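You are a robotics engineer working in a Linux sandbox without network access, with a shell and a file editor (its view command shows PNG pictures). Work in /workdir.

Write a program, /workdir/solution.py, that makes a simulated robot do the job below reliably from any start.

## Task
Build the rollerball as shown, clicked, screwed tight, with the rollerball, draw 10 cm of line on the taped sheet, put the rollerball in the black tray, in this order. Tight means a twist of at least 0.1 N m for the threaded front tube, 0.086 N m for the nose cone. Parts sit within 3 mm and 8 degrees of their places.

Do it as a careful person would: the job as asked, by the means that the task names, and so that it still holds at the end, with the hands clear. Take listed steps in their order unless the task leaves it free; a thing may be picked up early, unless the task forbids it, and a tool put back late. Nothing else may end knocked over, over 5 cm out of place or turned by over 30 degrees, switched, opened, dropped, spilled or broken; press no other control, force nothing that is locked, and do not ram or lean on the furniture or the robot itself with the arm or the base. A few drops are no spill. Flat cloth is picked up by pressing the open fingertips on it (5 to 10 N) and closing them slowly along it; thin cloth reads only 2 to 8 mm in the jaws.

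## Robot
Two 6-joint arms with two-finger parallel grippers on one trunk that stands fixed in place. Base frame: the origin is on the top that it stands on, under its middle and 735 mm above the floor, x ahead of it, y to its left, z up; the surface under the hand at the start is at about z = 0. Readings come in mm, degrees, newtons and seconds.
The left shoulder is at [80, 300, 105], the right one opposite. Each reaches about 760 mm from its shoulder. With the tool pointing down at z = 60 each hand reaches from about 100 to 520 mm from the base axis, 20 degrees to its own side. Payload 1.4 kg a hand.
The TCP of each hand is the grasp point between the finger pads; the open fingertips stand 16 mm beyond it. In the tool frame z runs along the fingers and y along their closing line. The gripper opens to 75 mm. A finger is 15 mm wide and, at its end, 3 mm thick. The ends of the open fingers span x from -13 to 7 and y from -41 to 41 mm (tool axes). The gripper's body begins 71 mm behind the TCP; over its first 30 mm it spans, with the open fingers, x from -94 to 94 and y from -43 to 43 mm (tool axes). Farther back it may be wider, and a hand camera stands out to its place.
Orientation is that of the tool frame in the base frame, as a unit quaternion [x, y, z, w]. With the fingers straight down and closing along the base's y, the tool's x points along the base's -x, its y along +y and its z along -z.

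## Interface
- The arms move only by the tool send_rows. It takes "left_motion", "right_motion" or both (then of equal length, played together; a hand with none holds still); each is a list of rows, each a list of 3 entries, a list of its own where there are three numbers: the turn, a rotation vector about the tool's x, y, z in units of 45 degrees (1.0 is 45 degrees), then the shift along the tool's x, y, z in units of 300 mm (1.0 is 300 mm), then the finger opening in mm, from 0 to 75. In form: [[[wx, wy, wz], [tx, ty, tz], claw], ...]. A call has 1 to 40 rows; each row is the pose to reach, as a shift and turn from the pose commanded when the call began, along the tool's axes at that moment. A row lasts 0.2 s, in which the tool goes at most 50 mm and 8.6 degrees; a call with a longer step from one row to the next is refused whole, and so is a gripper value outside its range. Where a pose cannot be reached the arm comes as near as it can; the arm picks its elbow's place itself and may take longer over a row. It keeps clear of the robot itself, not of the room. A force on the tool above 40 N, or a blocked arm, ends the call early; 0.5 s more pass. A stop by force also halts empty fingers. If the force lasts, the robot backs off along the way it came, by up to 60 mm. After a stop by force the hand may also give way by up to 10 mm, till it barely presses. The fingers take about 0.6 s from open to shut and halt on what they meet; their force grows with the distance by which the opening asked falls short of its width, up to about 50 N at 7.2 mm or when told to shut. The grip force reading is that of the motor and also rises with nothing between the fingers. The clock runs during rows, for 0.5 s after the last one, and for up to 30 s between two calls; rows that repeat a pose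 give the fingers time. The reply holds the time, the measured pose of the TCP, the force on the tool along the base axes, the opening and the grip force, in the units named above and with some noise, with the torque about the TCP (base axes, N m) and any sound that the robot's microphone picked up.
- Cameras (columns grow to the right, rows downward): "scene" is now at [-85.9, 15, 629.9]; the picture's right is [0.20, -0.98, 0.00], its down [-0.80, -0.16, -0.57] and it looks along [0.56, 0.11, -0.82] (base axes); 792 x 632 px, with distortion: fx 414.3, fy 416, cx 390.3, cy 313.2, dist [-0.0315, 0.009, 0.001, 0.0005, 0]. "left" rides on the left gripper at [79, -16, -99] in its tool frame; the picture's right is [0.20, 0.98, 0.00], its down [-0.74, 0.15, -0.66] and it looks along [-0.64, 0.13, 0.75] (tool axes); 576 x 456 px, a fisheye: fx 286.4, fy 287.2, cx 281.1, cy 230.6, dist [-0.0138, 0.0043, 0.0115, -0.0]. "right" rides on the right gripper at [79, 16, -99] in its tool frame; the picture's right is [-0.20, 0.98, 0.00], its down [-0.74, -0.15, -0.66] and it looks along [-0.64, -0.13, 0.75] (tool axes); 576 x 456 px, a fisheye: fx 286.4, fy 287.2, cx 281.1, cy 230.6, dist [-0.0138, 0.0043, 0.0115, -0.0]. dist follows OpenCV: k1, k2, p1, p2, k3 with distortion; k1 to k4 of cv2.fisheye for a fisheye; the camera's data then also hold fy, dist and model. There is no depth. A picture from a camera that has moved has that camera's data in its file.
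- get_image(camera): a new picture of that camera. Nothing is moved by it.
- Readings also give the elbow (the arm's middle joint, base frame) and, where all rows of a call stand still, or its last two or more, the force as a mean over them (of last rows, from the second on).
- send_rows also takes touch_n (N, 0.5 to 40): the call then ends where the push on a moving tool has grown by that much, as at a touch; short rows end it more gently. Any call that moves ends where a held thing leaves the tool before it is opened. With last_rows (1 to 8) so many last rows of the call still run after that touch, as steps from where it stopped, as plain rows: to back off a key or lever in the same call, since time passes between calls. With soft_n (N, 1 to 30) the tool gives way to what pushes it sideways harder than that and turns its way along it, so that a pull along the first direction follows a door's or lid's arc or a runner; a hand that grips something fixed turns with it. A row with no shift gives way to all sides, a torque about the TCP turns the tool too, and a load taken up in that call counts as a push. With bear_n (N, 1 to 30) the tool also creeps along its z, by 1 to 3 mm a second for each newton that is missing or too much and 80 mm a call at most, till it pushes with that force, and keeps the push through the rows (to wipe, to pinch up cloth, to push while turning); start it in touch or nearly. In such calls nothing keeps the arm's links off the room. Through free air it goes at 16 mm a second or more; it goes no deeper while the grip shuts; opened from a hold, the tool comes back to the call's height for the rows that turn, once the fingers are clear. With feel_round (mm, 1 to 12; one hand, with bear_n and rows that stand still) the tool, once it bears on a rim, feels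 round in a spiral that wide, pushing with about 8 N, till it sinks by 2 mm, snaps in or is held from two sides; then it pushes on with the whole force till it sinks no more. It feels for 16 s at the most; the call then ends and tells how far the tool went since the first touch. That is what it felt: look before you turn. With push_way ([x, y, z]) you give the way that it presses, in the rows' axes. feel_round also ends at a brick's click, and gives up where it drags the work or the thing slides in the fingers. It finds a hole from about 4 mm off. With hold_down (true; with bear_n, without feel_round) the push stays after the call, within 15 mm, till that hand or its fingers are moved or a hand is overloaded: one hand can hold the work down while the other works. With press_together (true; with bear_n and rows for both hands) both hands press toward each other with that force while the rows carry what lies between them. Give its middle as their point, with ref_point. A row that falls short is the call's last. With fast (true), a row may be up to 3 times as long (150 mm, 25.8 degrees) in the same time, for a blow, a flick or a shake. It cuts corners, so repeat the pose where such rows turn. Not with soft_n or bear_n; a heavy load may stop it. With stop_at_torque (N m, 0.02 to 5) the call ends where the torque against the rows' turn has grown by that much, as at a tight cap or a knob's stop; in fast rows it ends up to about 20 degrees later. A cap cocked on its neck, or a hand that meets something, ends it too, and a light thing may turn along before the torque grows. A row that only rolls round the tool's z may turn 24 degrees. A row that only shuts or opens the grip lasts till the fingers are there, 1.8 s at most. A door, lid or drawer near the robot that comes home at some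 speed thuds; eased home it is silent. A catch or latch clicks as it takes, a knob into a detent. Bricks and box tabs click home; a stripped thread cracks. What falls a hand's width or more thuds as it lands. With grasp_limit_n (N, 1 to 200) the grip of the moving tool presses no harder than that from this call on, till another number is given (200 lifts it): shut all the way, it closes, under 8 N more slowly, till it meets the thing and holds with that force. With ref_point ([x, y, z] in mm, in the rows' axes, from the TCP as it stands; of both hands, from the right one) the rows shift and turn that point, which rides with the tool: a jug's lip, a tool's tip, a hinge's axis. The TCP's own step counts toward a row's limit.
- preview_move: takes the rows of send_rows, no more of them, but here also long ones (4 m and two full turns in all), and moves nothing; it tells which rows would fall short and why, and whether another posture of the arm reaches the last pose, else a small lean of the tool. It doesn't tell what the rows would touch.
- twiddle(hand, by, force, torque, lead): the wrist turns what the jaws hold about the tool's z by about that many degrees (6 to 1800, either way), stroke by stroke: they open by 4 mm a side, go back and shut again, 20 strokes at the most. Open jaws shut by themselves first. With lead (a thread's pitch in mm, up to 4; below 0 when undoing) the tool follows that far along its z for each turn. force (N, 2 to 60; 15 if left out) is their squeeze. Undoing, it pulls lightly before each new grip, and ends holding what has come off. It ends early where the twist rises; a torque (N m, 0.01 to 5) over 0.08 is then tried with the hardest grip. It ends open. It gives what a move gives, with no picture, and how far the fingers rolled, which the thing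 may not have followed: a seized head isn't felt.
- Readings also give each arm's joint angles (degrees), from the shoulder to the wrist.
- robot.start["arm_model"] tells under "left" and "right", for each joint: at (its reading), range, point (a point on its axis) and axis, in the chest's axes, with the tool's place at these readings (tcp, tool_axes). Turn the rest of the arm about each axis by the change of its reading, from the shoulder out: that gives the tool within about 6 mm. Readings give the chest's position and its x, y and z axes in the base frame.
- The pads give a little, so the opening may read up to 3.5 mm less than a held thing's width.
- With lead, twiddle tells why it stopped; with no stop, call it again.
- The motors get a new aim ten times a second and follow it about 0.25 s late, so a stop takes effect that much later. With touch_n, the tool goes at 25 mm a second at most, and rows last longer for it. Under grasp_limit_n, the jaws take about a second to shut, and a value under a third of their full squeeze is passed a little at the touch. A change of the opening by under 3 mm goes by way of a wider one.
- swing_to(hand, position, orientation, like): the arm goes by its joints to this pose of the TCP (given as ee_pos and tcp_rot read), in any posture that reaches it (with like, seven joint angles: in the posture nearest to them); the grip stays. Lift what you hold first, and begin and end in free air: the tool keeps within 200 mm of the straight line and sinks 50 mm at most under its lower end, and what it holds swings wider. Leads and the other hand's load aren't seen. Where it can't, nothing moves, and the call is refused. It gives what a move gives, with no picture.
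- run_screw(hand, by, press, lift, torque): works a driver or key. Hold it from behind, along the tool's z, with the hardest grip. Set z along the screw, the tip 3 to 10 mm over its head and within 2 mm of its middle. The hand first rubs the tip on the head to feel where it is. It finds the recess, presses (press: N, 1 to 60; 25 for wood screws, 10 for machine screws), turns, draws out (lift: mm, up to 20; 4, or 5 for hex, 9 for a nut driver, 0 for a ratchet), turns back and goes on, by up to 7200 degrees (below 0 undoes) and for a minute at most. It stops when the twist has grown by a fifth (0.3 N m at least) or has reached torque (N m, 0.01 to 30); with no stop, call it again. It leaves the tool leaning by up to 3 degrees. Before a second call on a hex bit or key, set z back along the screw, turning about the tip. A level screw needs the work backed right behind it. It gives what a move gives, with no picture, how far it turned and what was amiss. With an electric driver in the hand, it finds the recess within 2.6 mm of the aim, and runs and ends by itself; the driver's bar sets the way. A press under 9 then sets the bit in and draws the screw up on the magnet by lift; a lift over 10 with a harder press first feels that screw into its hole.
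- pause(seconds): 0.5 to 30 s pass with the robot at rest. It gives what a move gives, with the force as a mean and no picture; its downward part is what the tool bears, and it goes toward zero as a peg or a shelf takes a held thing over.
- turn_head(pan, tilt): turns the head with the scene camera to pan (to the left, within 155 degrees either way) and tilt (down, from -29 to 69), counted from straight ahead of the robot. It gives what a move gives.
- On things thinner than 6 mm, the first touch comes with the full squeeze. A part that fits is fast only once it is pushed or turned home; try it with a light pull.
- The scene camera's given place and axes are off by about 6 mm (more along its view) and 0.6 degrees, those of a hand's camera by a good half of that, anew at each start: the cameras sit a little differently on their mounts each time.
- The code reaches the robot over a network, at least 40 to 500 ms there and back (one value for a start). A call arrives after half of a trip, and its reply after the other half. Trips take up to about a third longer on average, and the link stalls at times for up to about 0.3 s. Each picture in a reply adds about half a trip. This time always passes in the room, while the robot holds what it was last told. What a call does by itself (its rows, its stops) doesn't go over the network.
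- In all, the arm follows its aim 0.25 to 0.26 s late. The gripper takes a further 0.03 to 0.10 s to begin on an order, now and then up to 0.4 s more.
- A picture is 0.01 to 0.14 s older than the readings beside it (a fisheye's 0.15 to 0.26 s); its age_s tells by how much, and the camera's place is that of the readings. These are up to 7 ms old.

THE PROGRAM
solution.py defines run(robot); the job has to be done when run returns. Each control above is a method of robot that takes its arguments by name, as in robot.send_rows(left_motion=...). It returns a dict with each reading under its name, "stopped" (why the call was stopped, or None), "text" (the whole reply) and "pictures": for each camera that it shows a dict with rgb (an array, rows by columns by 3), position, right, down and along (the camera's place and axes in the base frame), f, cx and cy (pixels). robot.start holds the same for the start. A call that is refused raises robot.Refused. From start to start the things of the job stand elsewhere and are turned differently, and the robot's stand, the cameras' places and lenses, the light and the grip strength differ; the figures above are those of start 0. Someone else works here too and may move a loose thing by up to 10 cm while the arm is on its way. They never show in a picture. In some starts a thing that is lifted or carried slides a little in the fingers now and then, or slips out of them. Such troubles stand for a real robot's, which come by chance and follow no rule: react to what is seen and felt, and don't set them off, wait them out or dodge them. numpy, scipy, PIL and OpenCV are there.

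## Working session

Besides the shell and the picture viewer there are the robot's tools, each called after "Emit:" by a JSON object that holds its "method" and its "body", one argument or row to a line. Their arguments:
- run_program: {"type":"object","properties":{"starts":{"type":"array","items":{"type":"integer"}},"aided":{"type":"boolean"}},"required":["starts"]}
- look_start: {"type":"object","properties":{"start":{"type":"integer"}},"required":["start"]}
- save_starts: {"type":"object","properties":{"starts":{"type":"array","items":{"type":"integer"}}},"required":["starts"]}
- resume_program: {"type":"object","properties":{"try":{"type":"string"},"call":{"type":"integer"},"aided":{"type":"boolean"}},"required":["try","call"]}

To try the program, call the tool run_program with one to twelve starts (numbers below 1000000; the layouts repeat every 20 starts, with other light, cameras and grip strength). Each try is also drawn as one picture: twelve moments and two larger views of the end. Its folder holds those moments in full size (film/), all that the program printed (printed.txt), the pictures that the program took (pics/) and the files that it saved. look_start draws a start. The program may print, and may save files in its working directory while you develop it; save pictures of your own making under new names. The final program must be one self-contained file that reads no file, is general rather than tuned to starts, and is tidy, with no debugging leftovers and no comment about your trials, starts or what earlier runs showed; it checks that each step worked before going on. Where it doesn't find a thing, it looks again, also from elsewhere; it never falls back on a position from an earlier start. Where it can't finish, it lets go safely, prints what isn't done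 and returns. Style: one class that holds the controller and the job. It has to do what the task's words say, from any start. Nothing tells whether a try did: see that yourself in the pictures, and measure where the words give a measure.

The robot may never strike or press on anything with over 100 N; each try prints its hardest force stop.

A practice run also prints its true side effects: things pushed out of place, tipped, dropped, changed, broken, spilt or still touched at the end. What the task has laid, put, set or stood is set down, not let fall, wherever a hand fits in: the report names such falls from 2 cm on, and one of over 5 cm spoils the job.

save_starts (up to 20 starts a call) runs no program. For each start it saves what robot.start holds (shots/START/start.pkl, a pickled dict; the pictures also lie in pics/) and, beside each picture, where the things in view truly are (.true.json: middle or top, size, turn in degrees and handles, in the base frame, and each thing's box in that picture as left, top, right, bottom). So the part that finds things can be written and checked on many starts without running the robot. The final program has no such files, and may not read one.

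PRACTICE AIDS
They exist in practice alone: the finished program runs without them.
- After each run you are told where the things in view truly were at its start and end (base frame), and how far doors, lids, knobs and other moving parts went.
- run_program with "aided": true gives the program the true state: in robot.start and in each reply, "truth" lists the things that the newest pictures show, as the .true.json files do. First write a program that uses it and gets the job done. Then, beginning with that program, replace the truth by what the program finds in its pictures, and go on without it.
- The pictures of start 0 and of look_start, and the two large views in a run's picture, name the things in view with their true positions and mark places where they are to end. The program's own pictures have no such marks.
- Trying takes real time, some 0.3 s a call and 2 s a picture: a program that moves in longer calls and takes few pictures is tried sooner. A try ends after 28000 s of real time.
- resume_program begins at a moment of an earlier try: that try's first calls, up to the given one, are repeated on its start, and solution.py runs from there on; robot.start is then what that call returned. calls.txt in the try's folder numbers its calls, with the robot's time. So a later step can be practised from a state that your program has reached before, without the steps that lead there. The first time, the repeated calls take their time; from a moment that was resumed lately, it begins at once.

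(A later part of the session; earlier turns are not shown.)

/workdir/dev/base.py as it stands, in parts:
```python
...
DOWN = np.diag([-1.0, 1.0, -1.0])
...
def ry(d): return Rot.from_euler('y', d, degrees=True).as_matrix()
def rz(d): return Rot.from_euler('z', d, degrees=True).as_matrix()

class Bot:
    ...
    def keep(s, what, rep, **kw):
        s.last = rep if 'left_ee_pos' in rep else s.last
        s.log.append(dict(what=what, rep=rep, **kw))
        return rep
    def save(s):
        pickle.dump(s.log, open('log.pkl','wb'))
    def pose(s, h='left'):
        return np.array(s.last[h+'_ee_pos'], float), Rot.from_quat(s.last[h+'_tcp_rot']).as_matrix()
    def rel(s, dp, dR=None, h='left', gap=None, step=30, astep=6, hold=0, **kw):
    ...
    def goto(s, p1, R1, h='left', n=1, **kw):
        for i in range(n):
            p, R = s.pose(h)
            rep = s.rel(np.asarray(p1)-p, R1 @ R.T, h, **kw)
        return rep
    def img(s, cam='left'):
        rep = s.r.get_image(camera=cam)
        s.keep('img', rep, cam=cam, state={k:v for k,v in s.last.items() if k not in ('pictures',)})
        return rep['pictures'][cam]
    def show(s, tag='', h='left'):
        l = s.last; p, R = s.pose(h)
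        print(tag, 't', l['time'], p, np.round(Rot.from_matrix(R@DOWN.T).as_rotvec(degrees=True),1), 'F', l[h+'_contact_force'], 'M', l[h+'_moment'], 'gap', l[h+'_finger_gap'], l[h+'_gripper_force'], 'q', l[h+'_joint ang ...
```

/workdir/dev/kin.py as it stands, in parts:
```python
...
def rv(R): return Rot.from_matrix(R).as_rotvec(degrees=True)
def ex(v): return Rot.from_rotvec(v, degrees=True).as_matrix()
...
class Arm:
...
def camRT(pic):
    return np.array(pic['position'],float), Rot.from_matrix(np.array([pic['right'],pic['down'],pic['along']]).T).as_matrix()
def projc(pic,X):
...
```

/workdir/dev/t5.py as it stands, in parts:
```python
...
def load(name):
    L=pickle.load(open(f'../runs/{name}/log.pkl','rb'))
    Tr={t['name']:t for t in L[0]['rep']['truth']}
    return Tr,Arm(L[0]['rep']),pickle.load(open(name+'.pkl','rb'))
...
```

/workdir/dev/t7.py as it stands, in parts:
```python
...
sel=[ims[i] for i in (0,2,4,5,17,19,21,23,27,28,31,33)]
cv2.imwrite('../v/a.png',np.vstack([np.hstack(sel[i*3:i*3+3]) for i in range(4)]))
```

View /workdir/v/a.png

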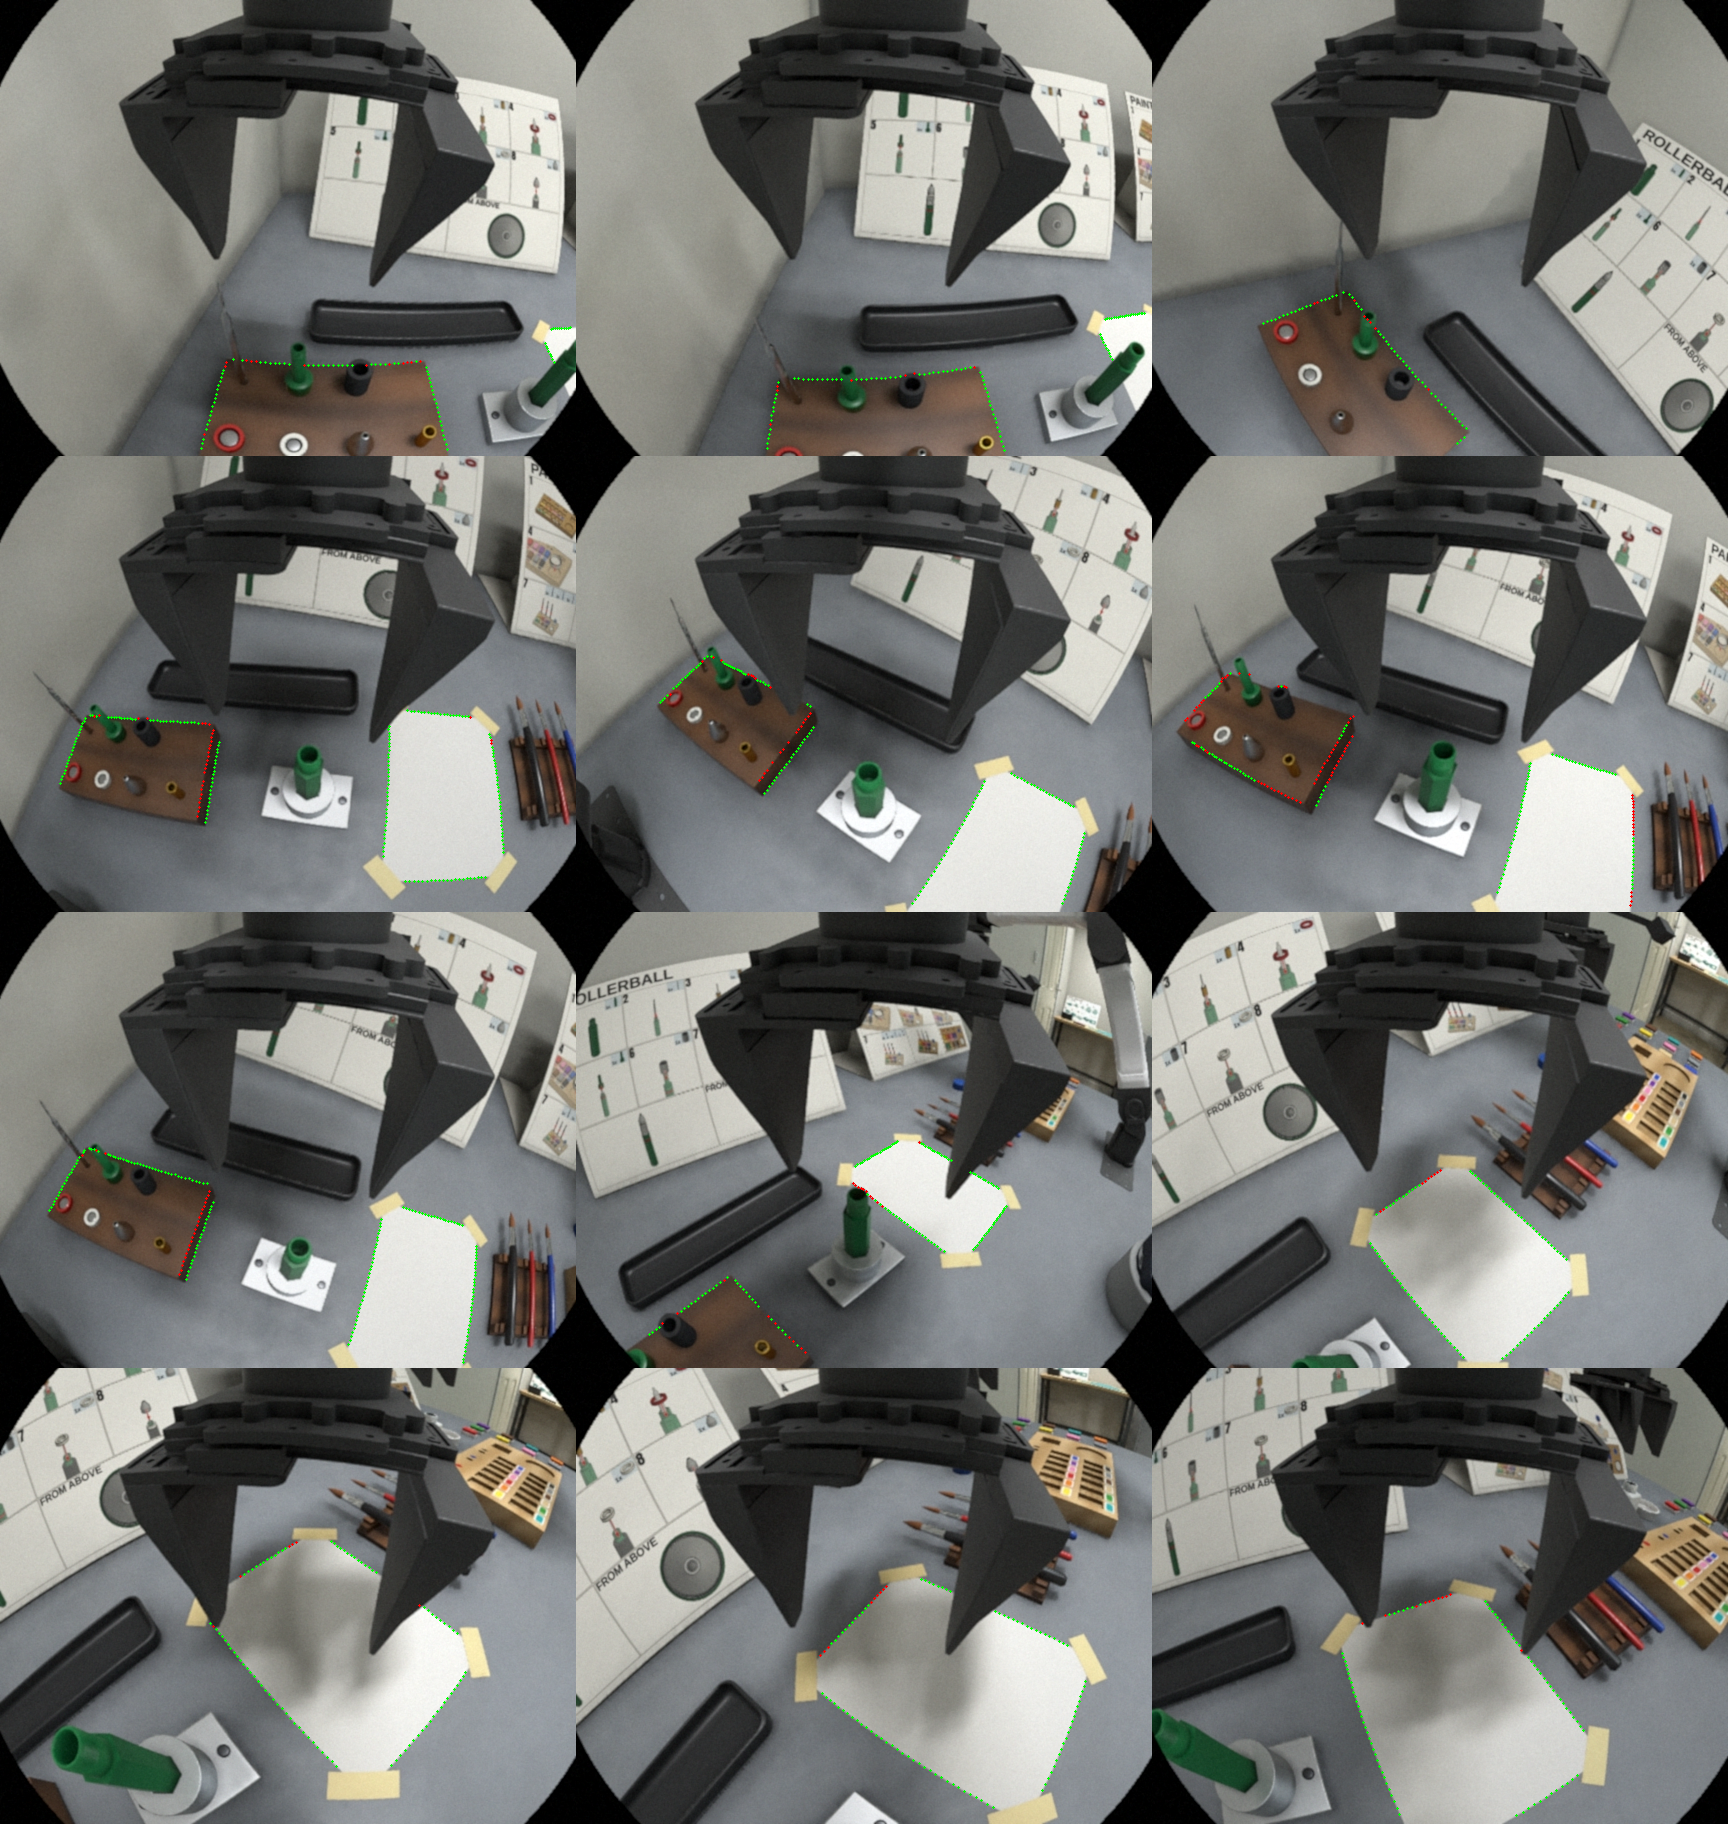

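```bash
cd /workdir; cat > dev/e3.py <<'EOF'
def run(robot):
    b = Bot(robot)
    b.goto([380,298,165], ry(-15)@DOWN)
    b.goto([290,60,140], rz(-20)@DOWN)
    b.goto([290,60,70], rz(-20)@DOWN)
    for g in (75,55,35,20,10,0):
        b.rel([0,0,0], gap=g, hold=4); b.show('gap'); b.img()
    b.rel([0,0,80])
    b.goto([270,160,150], rz(0)@DOWN, gap=20)
    # right hand as a side camera
    b.goto([340,-250,200], ry(-35)@DOWN, h='right')
    b.goto([300,-100,220], rz(60)@ry(-50)@DOWN, h='right')
    b.goto([275,20,200], rz(90)@ry(-70)@DOWN, h='right'); b.show('r','right'); b.img('right')
    b.goto([275,90,200], rz(90)@ry(-70)@DOWN, h='right'); b.show('r','right'); b.img('right')
    b.goto([275,20,200], rz(90)@ry(-70)@DOWN, h='right')
    for ax in range(3):
        d=np.eye(3)[ax]*0.5
        p0,_=b.pose(); out=[]
        for s in [1]*7+[-1]*10:
            b.rel(d*s); out.append(b.pose()[0]-p0)
        print('axis',ax); print(np.array(out).T.round(1))
    # decaying dither
    for rep in range(3):
        b.rel([5,5,5]); b.rel([-5,-5,-5]); b.show('before')
        rows=[[[0,0,0],(np.array([1,1,1])*a/300).tolist(),20] for a in (3,-2.5,2,-1.6,1.2,-0.8,0.4,0)]
        b.keep('rows',robot.send_rows(left_motion=rows)); b.show('dither')
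        b.keep('p',robot.pause(seconds=2)); b.show('pause')
        b.rel([-5,-5,-5]); b.rel([5,5,5]); b.show('before')
        b.keep('rows',robot.send_rows(left_motion=rows)); b.show('dither')
    b.save()
EOF
cat dev/base.py dev/e3.py > solution.py
```

```text
(no output)
```

Emit:
{"method": "run_program", "body": {
  "starts": [0],
  "aided": true
}}

```text
start 0: the program ran to its end; ended at 116 s after 96 calls; force stops 0; side effects: none; picture: runs/004_start0/film.png
truly, at the start (base frame, mm): brass balance weight middle [238.0, 306.0, 36.0], turned -120.0 degrees; red band middle [304.0, 419.0, 29.0], turned -120.0 degrees; black grip sleeve middle [305.0, 317.0, 39.0], turned -120.0 degrees; white ring middle [282.0, 381.0, 29.0], turned -120.0 degrees; ink refill middle [349.0, 393.0, 68.0], turned -120.0 degrees; threaded front tube middle [327.0, 355.0, 52.0], turned -120.0 degrees; nose cone middle [260.0, 344.0, 39.0], turned -120.0 degrees; rollerball middle [270.0, 160.0, 54.0], turned -90.0 degrees; taped sheet middle [290.0, 25.0, 0.0], its own corners [[202.0, 87.0, 0.0], [202.0, -37.0, 0.0], [378.0, -37.0, 0.0], [378.0, 87.0, 0.0]], 100% lying open; tray top [421.0, 91.0, 4.0], turned -92.0 degrees; square water flask middle [420.0, -330.0, 31.0], turned -90.0 degrees; flask cap middle [420.0, -260.0, 8.0], turned -90.0 degrees; pen parts board middle [293.0, 349.0, 18.0], turned -120.0 degrees; mixing dish middle [420.0, -410.0, 9.0], turned -90.0 degrees; paint caddy middle [275.0, -340.0, 14.0], turned -90.0 degrees; leaflet middle [585.0, 228.0, 133.0], turned -91.0 degrees
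truly, at the end (base frame, mm): brass balance weight middle [238.0, 306.0, 36.0], turned -120.0 degrees; red band middle [304.0, 419.0, 29.0], turned -120.0 degrees; black grip sleeve middle [305.0, 317.0, 39.0], turned -120.0 degrees; white ring middle [282.0, 381.0, 29.0], turned -120.0 degrees; ink refill middle [349.0, 393.0, 68.0], turned -120.0 degrees; threaded front tube middle [327.0, 355.0, 52.0], turned -120.0 degrees; nose cone middle [260.0, 344.0, 39.0], turned -120.0 degrees; rollerball middle [270.0, 160.0, 54.0], turned -90.0 degrees; taped sheet middle [290.0, 25.0, 0.0], its own corners [[202.0, 87.0, 0.0], [202.0, -37.0, 0.0], [378.0, -37.0, 0.0], [378.0, 87.0, 0.0]], 100% lying open; tray top [421.0, 91.0, 4.0], turned -92.0 degrees; thick black brush middle [323.0, -80.0, 19.0], turned -90.0 degrees; thin red brush middle [323.0, -116.0, 17.0], turned -90.0 degrees; black tray middle [421.0, 91.0, 8.0], turned -92.0 degrees; brush rest middle [303.0, -115.0, 9.0], turned -90.0 degrees; pen parts board middle [293.0, 349.0, 18.0], turned -120.0 degrees; medium blue brush middle [323.0, -152.0, 18.0], turned -90.0 degrees
9]
 [ 0.  -0.9 -1.  -1.  -1.  -0.9 -0.9 -0.9 -1.  -1.  -1.1 -0.8 -0.8 -0.7
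  -0.7 -0.5 -0.5]
 [ 0.   1.1  1.3  2.1  2.1  3.   3.   3.   2.5  2.5  1.9  0.2  0.2 -0.5
  -0.5 -1.3 -1.3]]
before t 83.8 [268.6 158.6 148.6] [-0.2  0.2  0.2] F [1.3, -0.4, 1.6] M [-0.02, 0.0, -0.05] gap 19.9 0.1 q [29.1, 4.0, 0.0, 95.1, 81.0, 89.8, 29.2] None 
dither t 86.2 [268.3 158.2 148. ] [-0.2  0.2  0.2] F [0.3, -1.0, -0.5] M [0.0, 0.0, -0.01] gap 19.9 0.1 q [29.1, 4.0, 0.0, 95.3, 80.8, 89.8, 29.4] None 
pause t 89.0 [268.4 158.1 148.1] [-0.2  0.2  0.2] F [0.1, 0.0, -1.6] M [0.01, -0.03, -0.02] gap 19.9 0.0 q [29.1, 4.0, 0.0, 95.3, 80.8, 89.8, 29.4] None 
before t 90.9 [268.3 158.2 148.6] [-0.3  0.   0.3] F [-2.1, 0.7, -1.4] M [-0.02, -0.02, 0.01] gap 19.9 0.1 q [29.1, 3.8, 0.0, 95.4, 80.8, 89.8, 29.4] None 
dither t 93.2 [268.6 158.1 148.8] [-0.2  0.1  0.3] F [0.4, -0.6, 0.9] M [0.02, 0.01, 0.04] gap 19.9 0.1 q [29.1, 3.9, 0.0, 95.2, 80.9, 89.8, 29.4] None 
before t 95.1 [268.9 159.3 148.3] [-0.2  0.2  0.2] F [-0.8, 1.9, -0.6] M [0.04, 0.03, -0.02] gap 19.9 0.0 q [28.9, 3.9, 0.0, 95.2, 80.9, 89.8, 29.1] None 
dither t 97.5 [268.7 158.3 148.2] [-0.2  0.2  0.3] F [1.3, -0.3, 1.6] M [-0.02, -0.01, -0.05] gap 19.9 0.0 q [29.1, 4.0, 0.0, 95.2, 80.9, 89.8, 29.4] None 
pause t 100.2 [268.6 158.4 148.1] [-0.2  0.2  0.3] F [0.6, -1.0, 1.6] M [-0.03, 0.0, -0.03] gap 19.9 0.1 q [29.1, 4.0, 0.0, 95.2, 80.9, 89.8, 29.4] None 
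before t 102.2 [268.1 157.5 149. ] [-0.3  0.   0.3] F [-1.6, 0.5, -0.6] M [-0.05, -0.01, 0.0] gap 19.9 0.0 q [29.3, 3.9, 0.0, 95.2, 80.8, 89.8, 29.7] None 
dither t 104.5 [268.3 158.5 148.3] [-0.2  0.2  0.2] F [1.3, -0.9, 0.5] M [-0.03, -0.01, 0.0] gap 19.9 0.1 q [29.1, 3.9, 0.0, 95.3, 80.8, 89.8, 29.4] None 
before t 106.4 [268.8 158.7 148.2] [-0.2  0.1  0.2] F [1.8, 0.4, 1.3] M [0.03, 0.01, 0.0] gap 19.9 0.0 q [29.0, 4.0, 0.0, 95.2, 80.8, 89.8, 29.2] None 
dither t 108.8 [268.4 158.5 148.6] [-0.2  0.1  0.3] F [-1.3, 0.9, -0.8] M [-0.01, -0.01, 0.04] gap 19.9 0.1 q [29.1, 3.9, 0.0, 95.2, 80.8, 89.8, 29.3] None 
pause t 111.5 [268.5 158.4 148.7] [-0.2  0.1  0.3] F [0.0, 0.1, -0.3] M [-0.03, 0.0, -0.03] gap 19.9 0.1 q [29.1, 3.9, 0.0, 95.2, 80.8, 89.8, 29.3] None 
before t 113.5 [268.1 157.6 148.8] [-0.3  0.   0.3] F [-2.9, 0.8, -1.4] M [0.0, 0.0, 0.05] gap 19.9 0.0 q [29.3, 3.8, 0.0, 95.2, 80.8, 89.8, 29.6] None 
dither t 115.8 [268.5 158.4 148.4] [-0.2  0.2  0.3] F [0.9, -0.3, 0.7] M [-0.02, 0.05, 0.0] gap 19.9 0.2 q [29.1, 3.9, 0.0, 95.3, 80.9, 89.8, 29.4] None
```

```bash
cd /workdir; d=$(ls -d runs/* | tail -1); cut -c1-150 $d/printed.txt; python3 -c "
import cv2,numpy as np,pickle
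L=pickle.load(open('$d/log.pkl','rb'))
I=[e['rep']['pictures'][e['cam']]['rgb'][::-1,::-1,::-1] for e in L if e['what']=='img']
g=lambda a:(255*(a/255.)**0.7).astype(np.uint8)
A=np.hstack([cv2.resize(g(I[k][130:300,200:400]),None,fx=3.2,fy=3.2,interpolation=cv2.INTER_CUBIC) for k in (0,3,5)])
B=np.hstack([cv2.resize(g(I[k]),(960,760),interpolation=cv2.INTER_CUBIC) for k in (6,7)])
cv2.imwrite('v/a.png',np.vstack([A,B]))
"
```

```text
gap t 6.9 [289.1  60.2  70.4] [  0.2   0.  -20.2] F [0.4, -1.1, 0.3] M [0.0, 0.01, -0.01] gap 75.0 0.0 q [43.4, 22.9, 0.0, 89.4, 67.8, 90.1, 23.2] Non
gap t 9.3 [289.1  60.2  70.4] [  0.2   0.  -19.9] F [-0.3, 0.1, 0.5] M [-0.01, -0.03, -0.01] gap 54.9 0.0 q [43.3, 22.9, 0.0, 89.4, 67.8, 90.2, 23.5] 
gap t 11.6 [289.   60.1  70.4] [  0.2   0.  -19.9] F [-0.7, 0.0, -0.2] M [-0.02, 0.02, 0.02] gap 35.0 0.0 q [43.4, 22.9, 0.0, 89.4, 67.8, 90.2, 23.5] 
gap t 13.9 [289.   60.   70.4] [  0.2   0.  -19.9] F [0.0, -0.1, -0.6] M [-0.01, 0.02, 0.01] gap 19.9 0.0 q [43.4, 22.9, 0.0, 89.4, 67.8, 90.2, 23.5] 
gap t 16.3 [288.9  60.   70.4] [  0.2   0.  -19.9] F [0.9, 1.0, -0.1] M [0.01, 0.01, 0.0] gap 10.1 0.1 q [43.4, 22.9, 0.0, 89.4, 67.8, 90.2, 23.5] Non
gap t 18.6 [288.9  59.9  70.5] [  0.2   0.  -20. ] F [-0.1, -0.8, 0.1] M [-0.01, -0.02, -0.01] gap 0.0 38.6 q [43.4, 22.9, 0.0, 89.4, 67.8, 90.2, 23.5
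r t 29.0 [274.3  19.8 200.3] [ 54.4 -54.2  77.9] F [-2.5, -2.4, -2.4] M [0.0, -0.05, -0.04] gap 75.0 0.0 q [39.8, -12.1, 0.0, 122.2, 9.8, 43.6, -22.6]
r t 30.7 [273.8  90.  200.5] [ 54.3 -54.1  77.8] F [-1.5, -2.0, -0.7] M [-0.04, -0.01, 0.04] gap 75.0 0.1 q [49.3, -1.7, 0.0, 114.0, 3.6, 52.1, -16.7]
axis 0
[[ 1.6  2.2  3.   3.8  3.8  4.5  5.4  5.3  5.3  4.5  3.6  3.5  2.7  2.7
   2.   1.2  0.5]
 [ 0.2  0.2 -0.1 -0.2 -0.2 -0.2 -0.5 -0.1 -0.1 -0.4  0.2  0.2 -0.1 -0.1
  -0.2 -0.4 -0.5]
 [ 0.1  0.3  0.2  0.2  0.3  0.1 -0.2 -0.3 -0.3 -0.3 -0.6 -0.7  0.2  0.2
   0.   0.   0. ]]
axis 1
[[-0.4 -0.4  0.1  0.1 -0.3  0.2  0.2  0.2 -0.2 -0.2 -0.5 -0.4 -0.7 -0.4
  -0.5 -0.5 -0.5]
 [ 0.9  0.9  1.7  1.7  2.4  3.4  3.4  3.5  2.7  2.7  2.2  2.2  1.7  1.2
   0.7  0.7 -0.2]
 [-0.1 -0.1  0.   0.  -0.3 -0.1 -0.1 -0.1 -0.2 -0.1 -0.1 -0.1 -0.1  0.
   0.1  0.1  0.4]]
axis 2
[[ 0.   0.6  0.6  0.7  0.7  0.8  0.8  0.8  0.9  0.8  0.7  0.3  0.2 -0.1
  -0.1  0.9  0.9]
 [ 0.  -0.9 -1.  -1.  -1.  -0.9 -0.9 -0.9 -1.  -1.  -1.1 -0.8 -0.8 -0.7
  -0.7 -0.5 -0.5]
 [ 0.   1.1  1.3  2.1  2.1  3.   3.   3.   2.5  2.5  1.9  0.2  0.2 -0.5
  -0.5 -1.3 -1.3]]
before t 83.8 [268.6 158.6 148.6] [-0.2  0.2  0.2] F [1.3, -0.4, 1.6] M [-0.02, 0.0, -0.05] gap 19.9 0.1 q [29.1, 4.0, 0.0, 95.1, 81.0, 89.8, 29.2] No
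dither t 86.2 [268.3 158.2 148. ] [-0.2  0.2  0.2] F [0.3, -1.0, -0.5] M [0.0, 0.0, -0.01] gap 19.9 0.1 q [29.1, 4.0, 0.0, 95.3, 80.8, 89.8, 29.4] Non
pause t 89.0 [268.4 158.1 148.1] [-0.2  0.2  0.2] F [0.1, 0.0, -1.6] M [0.01, -0.03, -0.02] gap 19.9 0.0 q [29.1, 4.0, 0.0, 95.3, 80.8, 89.8, 29.4] No
before t 90.9 [268.3 158.2 148.6] [-0.3  0.   0.3] F [-2.1, 0.7, -1.4] M [-0.02, -0.02, 0.01] gap 19.9 0.1 q [29.1, 3.8, 0.0, 95.4, 80.8, 89.8, 29.4] 
dither t 93.2 [268.6 158.1 148.8] [-0.2  0.1  0.3] F [0.4, -0.6, 0.9] M [0.02, 0.01, 0.04] gap 19.9 0.1 q [29.1, 3.9, 0.0, 95.2, 80.9, 89.8, 29.4] Non
before t 95.1 [268.9 159.3 148.3] [-0.2  0.2  0.2] F [-0.8, 1.9, -0.6] M [0.04, 0.03, -0.02] gap 19.9 0.0 q [28.9, 3.9, 0.0, 95.2, 80.9, 89.8, 29.1] N
dither t 97.5 [268.7 158.3 148.2] [-0.2  0.2  0.3] F [1.3, -0.3, 1.6] M [-0.02, -0.01, -0.05] gap 19.9 0.0 q [29.1, 4.0, 0.0, 95.2, 80.9, 89.8, 29.4] 
pause t 100.2 [268.6 158.4 148.1] [-0.2  0.2  0.3] F [0.6, -1.0, 1.6] M [-0.03, 0.0, -0.03] gap 19.9 0.1 q [29.1, 4.0, 0.0, 95.2, 80.9, 89.8, 29.4] No
before t 102.2 [268.1 157.5 149. ] [-0.3  0.   0.3] F [-1.6, 0.5, -0.6] M [-0.05, -0.01, 0.0] gap 19.9 0.0 q [29.3, 3.9, 0.0, 95.2, 80.8, 89.8, 29.7] 
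dither t 104.5 [268.3 158.5 148.3] [-0.2  0.2  0.2] F [1.3, -0.9, 0.5] M [-0.03, -0.01, 0.0] gap 19.9 0.1 q [29.1, 3.9, 0.0, 95.3, 80.8, 89.8, 29.4] N
before t 106.4 [268.8 158.7 148.2] [-0.2  0.1  0.2] F [1.8, 0.4, 1.3] M [0.03, 0.01, 0.0] gap 19.9 0.0 q [29.0, 4.0, 0.0, 95.2, 80.8, 89.8, 29.2] None
dither t 108.8 [268.4 158.5 148.6] [-0.2  0.1  0.3] F [-1.3, 0.9, -0.8] M [-0.01, -0.01, 0.04] gap 19.9 0.1 q [29.1, 3.9, 0.0, 95.2, 80.8, 89.8, 29.3]
pause t 111.5 [268.5 158.4 148.7] [-0.2  0.1  0.3] F [0.0, 0.1, -0.3] M [-0.03, 0.0, -0.03] gap 19.9 0.1 q [29.1, 3.9, 0.0, 95.2, 80.8, 89.8, 29.3] No
before t 113.5 [268.1 157.6 148.8] [-0.3  0.   0.3] F [-2.9, 0.8, -1.4] M [0.0, 0.0, 0.05] gap 19.9 0.0 q [29.3, 3.8, 0.0, 95.2, 80.8, 89.8, 29.6] Non
dither t 115.8 [268.5 158.4 148.4] [-0.2  0.2  0.3] F [0.9, -0.3, 0.7] M [-0.02, 0.05, 0.0] gap 19.9 0.2 q [29.1, 3.9, 0.0, 95.3, 80.9, 89.8, 29.4] No
```

View /workdir/v/a.png

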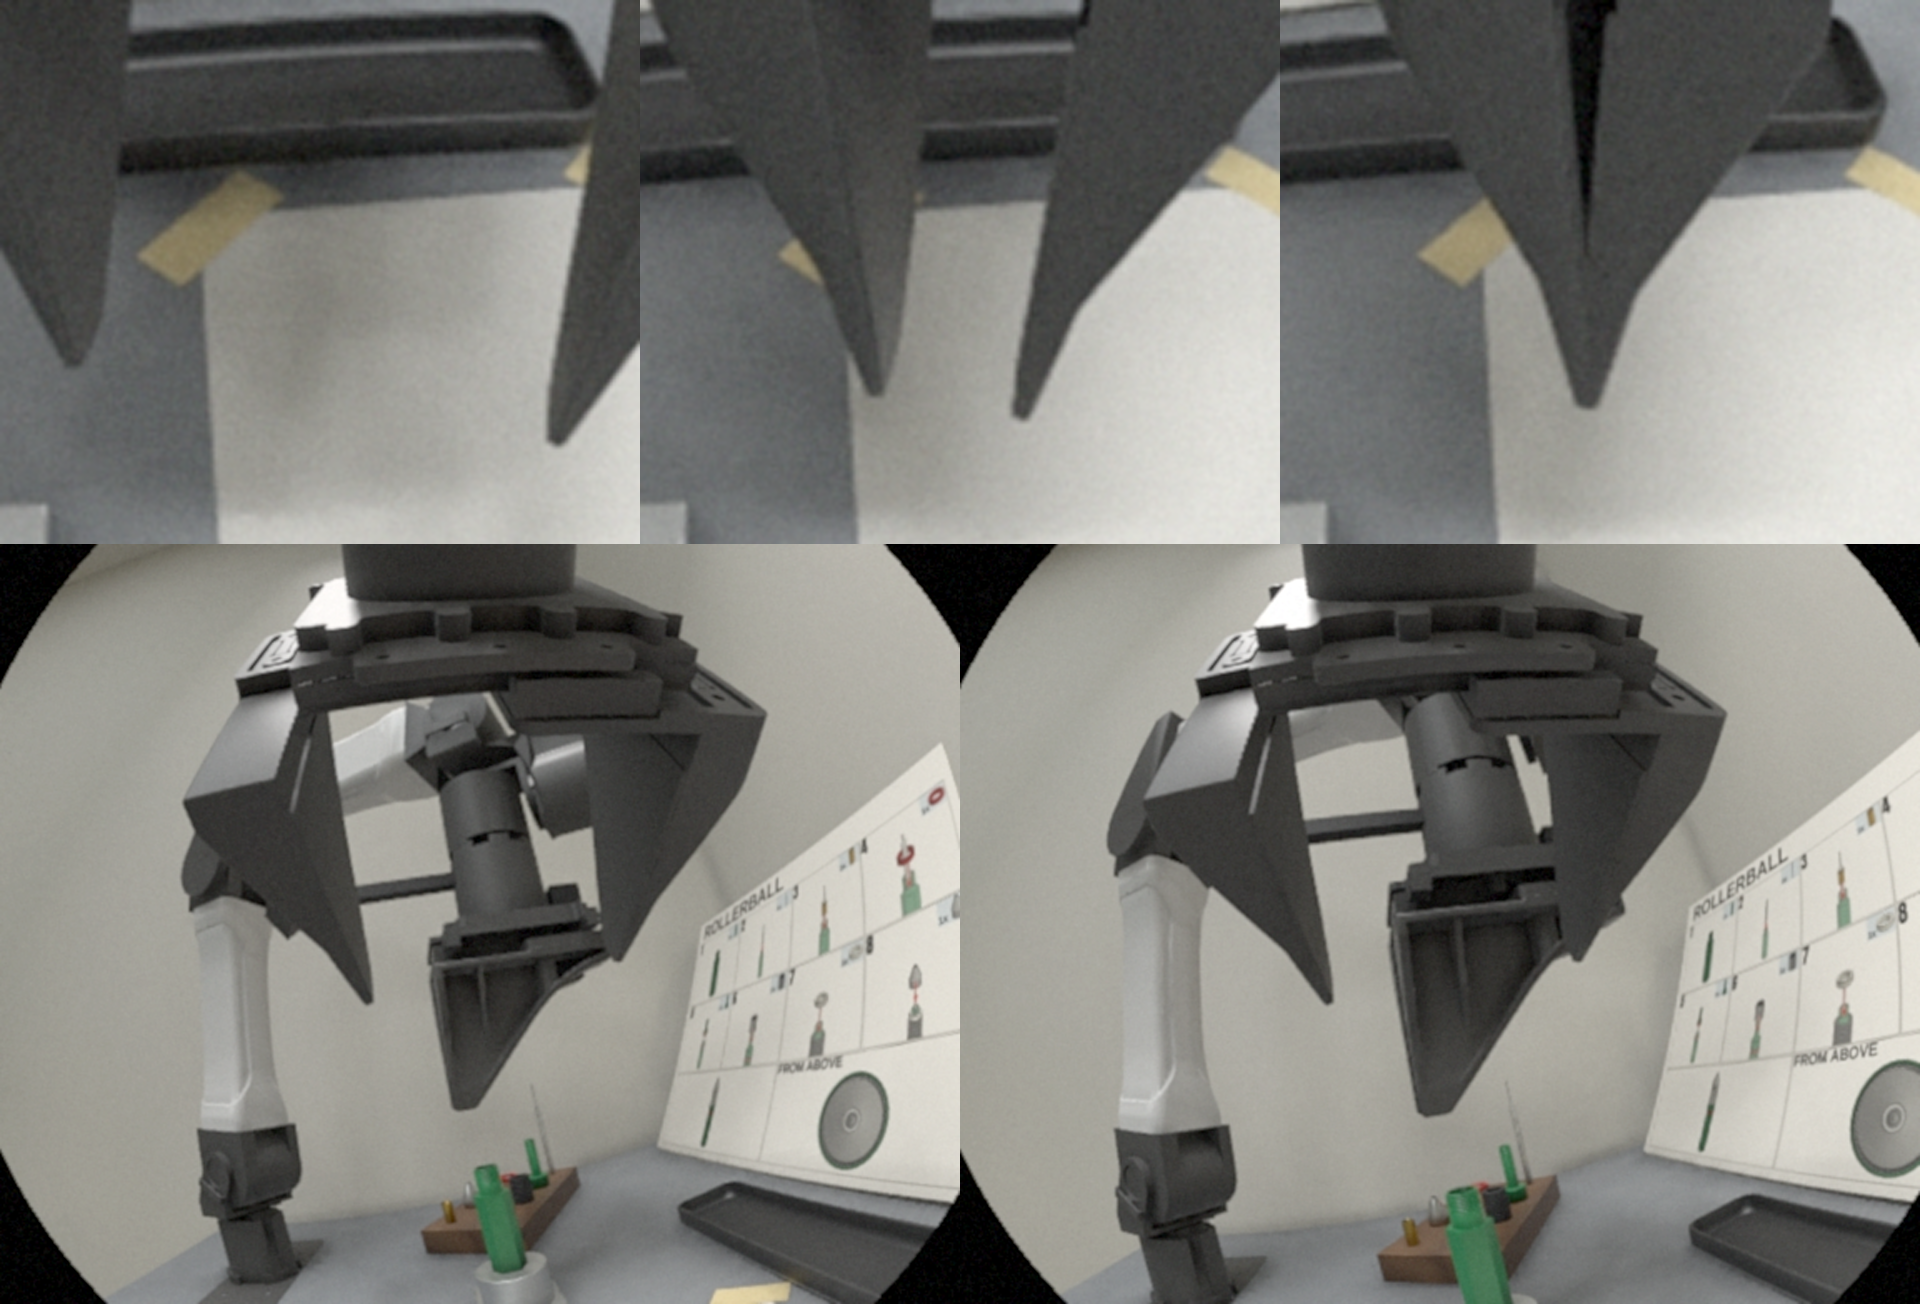

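```bash
cd /workdir/dev; cat > t8.py <<'EOF'
from kin import *
for s in range(0,20,3):
    st=pickle.load(open(f'../shots/{s}/start.pkl','rb'))
    o=[]
    for h in ('left','right'):
        pr=np.array(st[h+'_ee_pos']); Rr=Rot.from_quat(st[h+'_tcp_rot']).as_matrix()
        c,Rc=camRT(st['pictures'][h]); o+= [Rr.T@(c-pr), rv(Rr.T@Rc)]
    p=st['pictures']['left']
    print(s,*o,p['f'],p['fy'],p['cx'],p['cy'],p['dist']*100)
L=pickle.load(open('../runs/004_start0/log.pkl','rb'))
I=[e['rep']['pictures'][e['cam']]['rgb'][...,::-1] for e in L if e['what']=='img']
g=lambda a:(255*np.clip(a/160.,0,1)**0.7).astype(np.uint8)
out=[]
for k in (0,3):
    a=cv2.resize(g(I[k][170:370,160:400]),None,fx=4,fy=4,interpolation=cv2.INTER_CUBIC)
    for x in range(160,400,20): cv2.putText(a,str(x),((x-160)*4,12),0,.4,(0,0,255)); cv2.line(a,((x-160)*4,14),((x-160)*4,22),(0,0,255))
    for y in range(180,370,20): cv2.putText(a,str(y),(0,(y-170)*4),0,.4,(0,0,255)); cv2.line(a,(30,(y-170)*4),(40,(y-170)*4),(0,0,255))
    out.append(a)
cv2.imwrite('../v/a.png',np.hstack(out))
EOF
python3 t8.py
```

```text
0 [ 79.93 -16.34 -99.96] [-34.38 -27.93  74.73] [ 78.84  17.04 -99.71] [-29.46 -36.19  96.79] 286.4 287.2 281.1 230.6 [-1.38  0.43  1.15 -0.  ]
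3 [ 79.44 -16.54 -99.55] [-34.41 -27.95  74.72] [ 79.6   17.   -99.73] [-29.48 -36.3   96.86] 286.4 287.2 281.1 230.6 [-1.38  0.43  1.15 -0.  ]
6 [ 79.83 -17.14 -99.57] [-34.42 -28.07  74.67] [ 79.63  16.34 -99.09] [-29.56 -36.34  96.78] 286.4 287.2 281.1 230.6 [-1.38  0.43  1.15 -0.  ]
9 [ 78.43 -17.04 -99.93] [-34.4  -27.98  74.71] [ 78.27  15.48 -98.45] [-29.54 -36.29  96.78] 286.4 287.2 281.1 230.6 [-1.38  0.43  1.15 -0.  ]
12 [ 79.16 -15.48 -99.83] [-34.26 -27.89  74.78] [ 78.53  17.14 -99.62] [-29.43 -36.18  96.84] 286.4 287.2 281.1 230.6 [-1.38  0.43  1.15 -0.  ]
15 [ 79.87 -16.58 -99.77] [-34.25 -28.01  74.78] [ 79.23  16.94 -99.43] [-29.36 -36.29  96.81] 286.4 287.2 281.1 230.6 [-1.38  0.43  1.15 -0.  ]
18 [ 78.57 -17.19 -99.46] [-34.43 -27.88  74.72] [ 79.23  15.74 -99.76] [-29.47 -36.09  96.76] 286.4 287.2 281.1 230.6 [-1.38  0.43  1.15 -0.  ]
```

View /workdir/v/a.png

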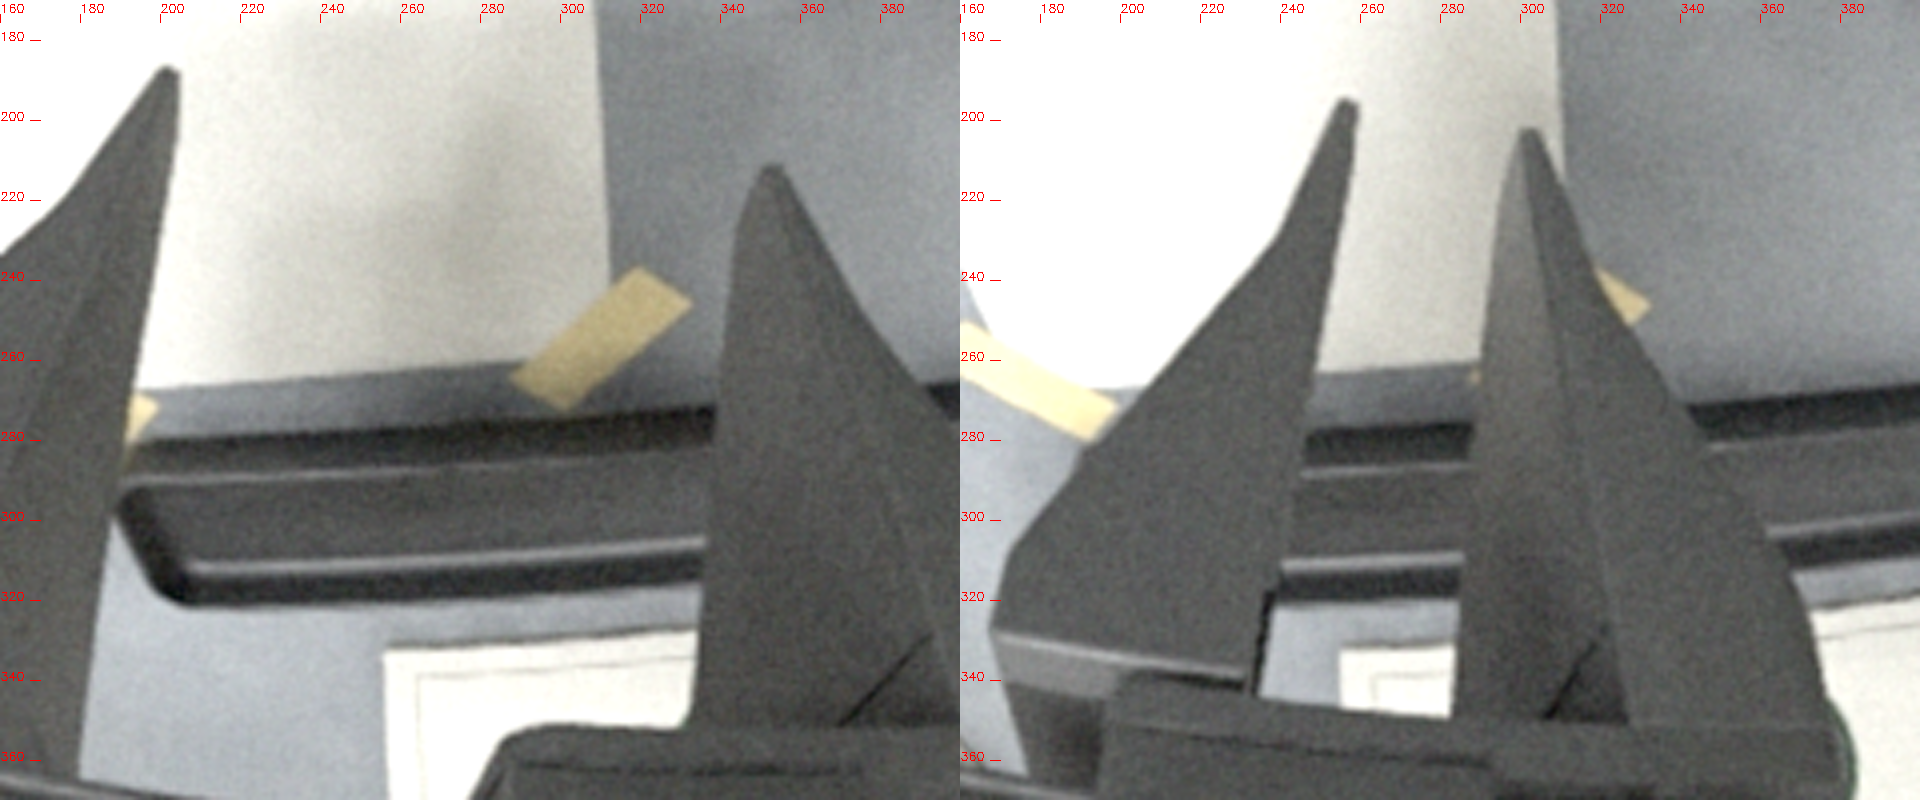

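```bash
cd /workdir/dev; cat > t9.py <<'EOF'
from kin import *
L=pickle.load(open('../runs/004_start0/log.pkl','rb'))
arm=Arm(L[0]['rep'])
for e in L:
    if e['what']=='img' and e['cam']=='left':
        st=e['state']; pic=e['rep']['pictures']['left']
        pr=np.array(st['left_ee_pos']); Rr=Rot.from_quat(st['left_tcp_rot']).as_matrix()
        c,Rc=camRT(pic); print(pr,c,Rr.T@(c-pr), rv(Rr.T@Rc))
M=ex([-34.37,-27.96,74.72]); cm=np.array([79.3,-16.3,-99.8])
uv=np.array([[201.5,186.8],[256.5,194.5],[302.5,201.7],[353,211]])
def f(x):
    ys=np.array([-37.5-x[6],-10-x[6],10+x[6],37.5+x[6]])
    X=np.c_[np.full(4,x[0]),ys+x[1],np.full(4,x[2])]
    return np.r_[(projc(pic,(X-cm)@(ex(x[3:6])@M))-uv).ravel(),x[3:6]*0.3]
r=least_squares(f,[6,0,16,0,0,0,1]); print(r.x,r.fun)
EOF
python3 t9.py
```

```text
[289.1  60.2  70.4] [208.6  72.2 170.4] [  79.77  -16.1  -100.01] [-34.31 -27.99  74.71]
[289.1  60.2  70.4] [208.5  71.9 170.2] [ 79.83 -16.07 -99.81] [-34.34 -27.97  74.65]
[289.   60.1  70.4] [208.4  71.9 170.3] [ 79.87 -15.98 -99.91] [-34.34 -27.97  74.68]
[289.   60.   70.4] [208.4  71.8 170.3] [ 79.87 -15.98 -99.91] [-34.33 -27.98  74.7 ]
[288.9  60.   70.4] [208.3  71.8 170.3] [ 79.87 -15.98 -99.91] [-34.33 -27.98  74.71]
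[288.9  59.9  70.5] [208.3  71.7 170.3] [ 79.83 -16.14 -99.81] [-34.35 -27.95  74.62]
[ 0.2  -0.22 16.82 -0.43 -0.    0.34  1.61] [ 0.05 -0.2  -0.04  0.12 -0.07  0.29  0.07 -0.22 -0.13 -0.    0.1 ]
```

```bash
cd /workdir; cat > dev/e4.py <<'EOF'
def run(robot):
    b = Bot(robot)
    b.goto([380,298,165], ry(-15)@DOWN)
    b.goto([300,420,230], rz(55)@ry(-50)@DOWN)
    for g in (75,50,30,15,2):
        b.rel([0,0,0], gap=g, hold=3); b.img()
    b.goto([300,250,200], rz(-10)@ry(-20)@DOWN, gap=75)
    b.goto([290,40,140], rz(-48)@DOWN)
    b.goto([290,40,100], rz(-48-105)@DOWN, hold=2); b.img()
    for k in range(6):
        b.rel([0,0,0], rz(35), hold=2); b.img()
    b.goto([270,160,150], rz(-30)@DOWN)
    for xy,z,tilt,yaw in (([290,160],135,0,-30),([270,160],130,20,-30),([250,165],120,35,-30),([275,160],125,5,30),([275,155],125,5,-90),([280,130],130,10,-30),([300,100],110,0,-40),([340,130],90,0,-10),([330,170],150,0,0)):
        b.goto([*xy,z], rz(yaw)@ry(-tilt)@DOWN, hold=2); b.img()
    b.goto([270,160,150], rz(0)@DOWN, gap=20)
    b.goto([340,-250,200], ry(-35)@DOWN, h='right')
    b.goto([300,-100,220], rz(60)@ry(-50)@DOWN, h='right')
    b.goto([275,20,200], rz(90)@ry(-60)@DOWN, h='right'); b.img('right')
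    b.goto([275,90,170], rz(90)@ry(-55)@DOWN, h='right'); b.img('right')
    b.save()
EOF
cat dev/base.py dev/e4.py > solution.py
```

```text
(no output)
```

Emit:
{"method": "run_program", "body": {
  "starts": [0,17],
  "aided": true
}}

```text
start 0: the program ran to its end; ended at 83 s after 54 calls; force stops 0; side effects: none; picture: runs/005_start0/film.png
truly, at the start (base frame, mm): brass balance weight middle [238.0, 306.0, 36.0], turned -120.0 degrees; red band middle [304.0, 419.0, 29.0], turned -120.0 degrees; black grip sleeve middle [305.0, 317.0, 39.0], turned -120.0 degrees; white ring middle [282.0, 381.0, 29.0], turned -120.0 degrees; ink refill middle [349.0, 393.0, 68.0], turned -120.0 degrees; threaded front tube middle [327.0, 355.0, 52.0], turned -120.0 degrees; nose cone middle [260.0, 344.0, 39.0], turned -120.0 degrees; rollerball middle [270.0, 160.0, 54.0], turned -90.0 degrees; taped sheet middle [290.0, 25.0, 0.0], its own corners [[202.0, 87.0, 0.0], [202.0, -37.0, 0.0], [378.0, -37.0, 0.0], [378.0, 87.0, 0.0]], 100% lying open; tray top [421.0, 91.0, 4.0], turned -92.0 degrees; square water flask middle [420.0, -330.0, 31.0], turned -90.0 degrees; flask cap middle [420.0, -260.0, 8.0], turned -90.0 degrees; pen parts board middle [293.0, 349.0, 18.0], turned -120.0 degrees; mixing dish middle [420.0, -410.0, 9.0], turned -90.0 degrees; paint caddy middle [275.0, -340.0, 14.0], turned -90.0 degrees; leaflet middle [585.0, 228.0, 133.0], turned -91.0 degrees
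truly, at the end (base frame, mm): brass balance weight middle [238.0, 306.0, 36.0], turned -120.0 degrees; red band middle [304.0, 419.0, 29.0], turned -120.0 degrees; black grip sleeve middle [305.0, 317.0, 39.0], turned -120.0 degrees; white ring middle [282.0, 381.0, 29.0], turned -120.0 degrees; ink refill middle [349.0, 393.0, 68.0], turned -120.0 degrees; threaded front tube middle [327.0, 355.0, 52.0], turned -120.0 degrees; nose cone middle [260.0, 344.0, 39.0], turned -120.0 degrees; rollerball middle [270.0, 160.0, 54.0], turned -90.0 degrees; taped sheet middle [290.0, 25.0, 0.0], its own corners [[202.0, 87.0, 0.0], [202.0, -37.0, 0.0], [378.0, -37.0, 0.0], [378.0, 87.0, 0.0]], 100% lying open; tray top [421.0, 91.0, 4.0], turned -92.0 degrees; black tray middle [421.0, 91.0, 8.0], turned -92.0 degrees; thick black brush middle [323.0, -80.0, 19.0], turned -90.0 degrees; pen parts board middle [293.0, 349.0, 18.0], turned -120.0 degrees; thin red brush middle [323.0, -116.0, 17.0], turned -90.0 degrees; brush rest middle [303.0, -115.0, 9.0], turned -90.0 degrees; medium blue brush middle [323.0, -152.0, 18.0], turned -90.0 degrees

start 17: the program ran to its end; ended at 82 s after 54 calls; force stops 0; side effects: none; picture: runs/005_start17/film.png
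truly, at the start (base frame, mm): brass balance weight middle [296.0, 263.0, 36.0], turned -88.0 degrees; red band middle [292.0, 395.0, 29.0], turned -88.0 degrees; black grip sleeve middle [347.0, 309.0, 39.0], turned -88.0 degrees; white ring middle [294.0, 351.0, 29.0], turned -88.0 degrees; ink refill middle [344.0, 397.0, 68.0], turned -88.0 degrees; threaded front tube middle [346.0, 353.0, 52.0], turned -88.0 degrees; nose cone middle [295.0, 307.0, 39.0], turned -88.0 degrees; rollerball middle [270.0, 160.0, 54.0], turned -90.0 degrees; taped sheet middle [290.0, 25.0, 0.0], its own corners [[202.0, 87.0, 0.0], [202.0, -37.0, 0.0], [378.0, -37.0, 0.0], [378.0, 87.0, 0.0]], 100% lying open; tray top [425.0, 72.0, 4.0], turned -83.0 degrees; square water flask middle [420.0, -330.0, 31.0], turned -90.0 degrees; flask cap middle [420.0, -260.0, 8.0], turned -90.0 degrees; pen parts board middle [320.0, 330.0, 18.0], turned -88.0 degrees; mixing dish middle [420.0, -410.0, 9.0], turned -90.0 degrees; paint caddy middle [275.0, -340.0, 14.0], turned -90.0 degrees; medium blue brush middle [323.0, -152.0, 18.0], turned -90.0 degrees
truly, at the end (base frame, mm): brass balance weight middle [296.0, 263.0, 36.0], turned -88.0 degrees; red band middle [292.0, 395.0, 29.0], turned -88.0 degrees; black grip sleeve middle [347.0, 309.0, 39.0], turned -88.0 degrees; white ring middle [294.0, 351.0, 29.0], turned -88.0 degrees; ink refill middle [344.0, 397.0, 68.0], turned -88.0 degrees; threaded front tube middle [346.0, 353.0, 52.0], turned -88.0 degrees; nose cone middle [295.0, 307.0, 39.0], turned -88.0 degrees; rollerball middle [270.0, 160.0, 54.0], turned -90.0 degrees; taped sheet middle [290.0, 25.0, 0.0], its own corners [[202.0, 87.0, 0.0], [202.0, -37.0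, 0.0], [378.0, -37.0, 0.0], [378.0, 87.0, 0.0]], 100% lying open; tray top [425.0, 72.0, 4.0], turned -83.0 degrees; black tray middle [425.0, 72.0, 8.0], turned -83.0 degrees; thick black brush middle [323.0, -80.0, 19.0], turned -90.0 degrees; pen parts board middle [320.0, 330.0, 18.0], turned -88.0 degrees; thin red brush middle [323.0, -116.0, 17.0], turned -90.0 degrees; brush rest middle [303.0, -115.0, 9.0], turned -90.0 degrees; medium blue brush middle [323.0, -152.0, 18.0], turned -90.0 degrees
```

```bash
cd /workdir; d=runs/005_start17; python3 -c "
import cv2,numpy as np,pickle
L=pickle.load(open('$d/log.pkl','rb'))
I=[e['rep']['pictures'][e['cam']]['rgb'][::-1,::-1,::-1] for e in L if e['what']=='img']
print(len(I))
sel=[I[i] for i in (0,3,5,8,11,12,14,16,18,19,21,22)]
cv2.imwrite('v/a.png',np.vstack([np.hstack(sel[i*4:i*4+4]) for i in range(3)]))
"
```

```text
23
```

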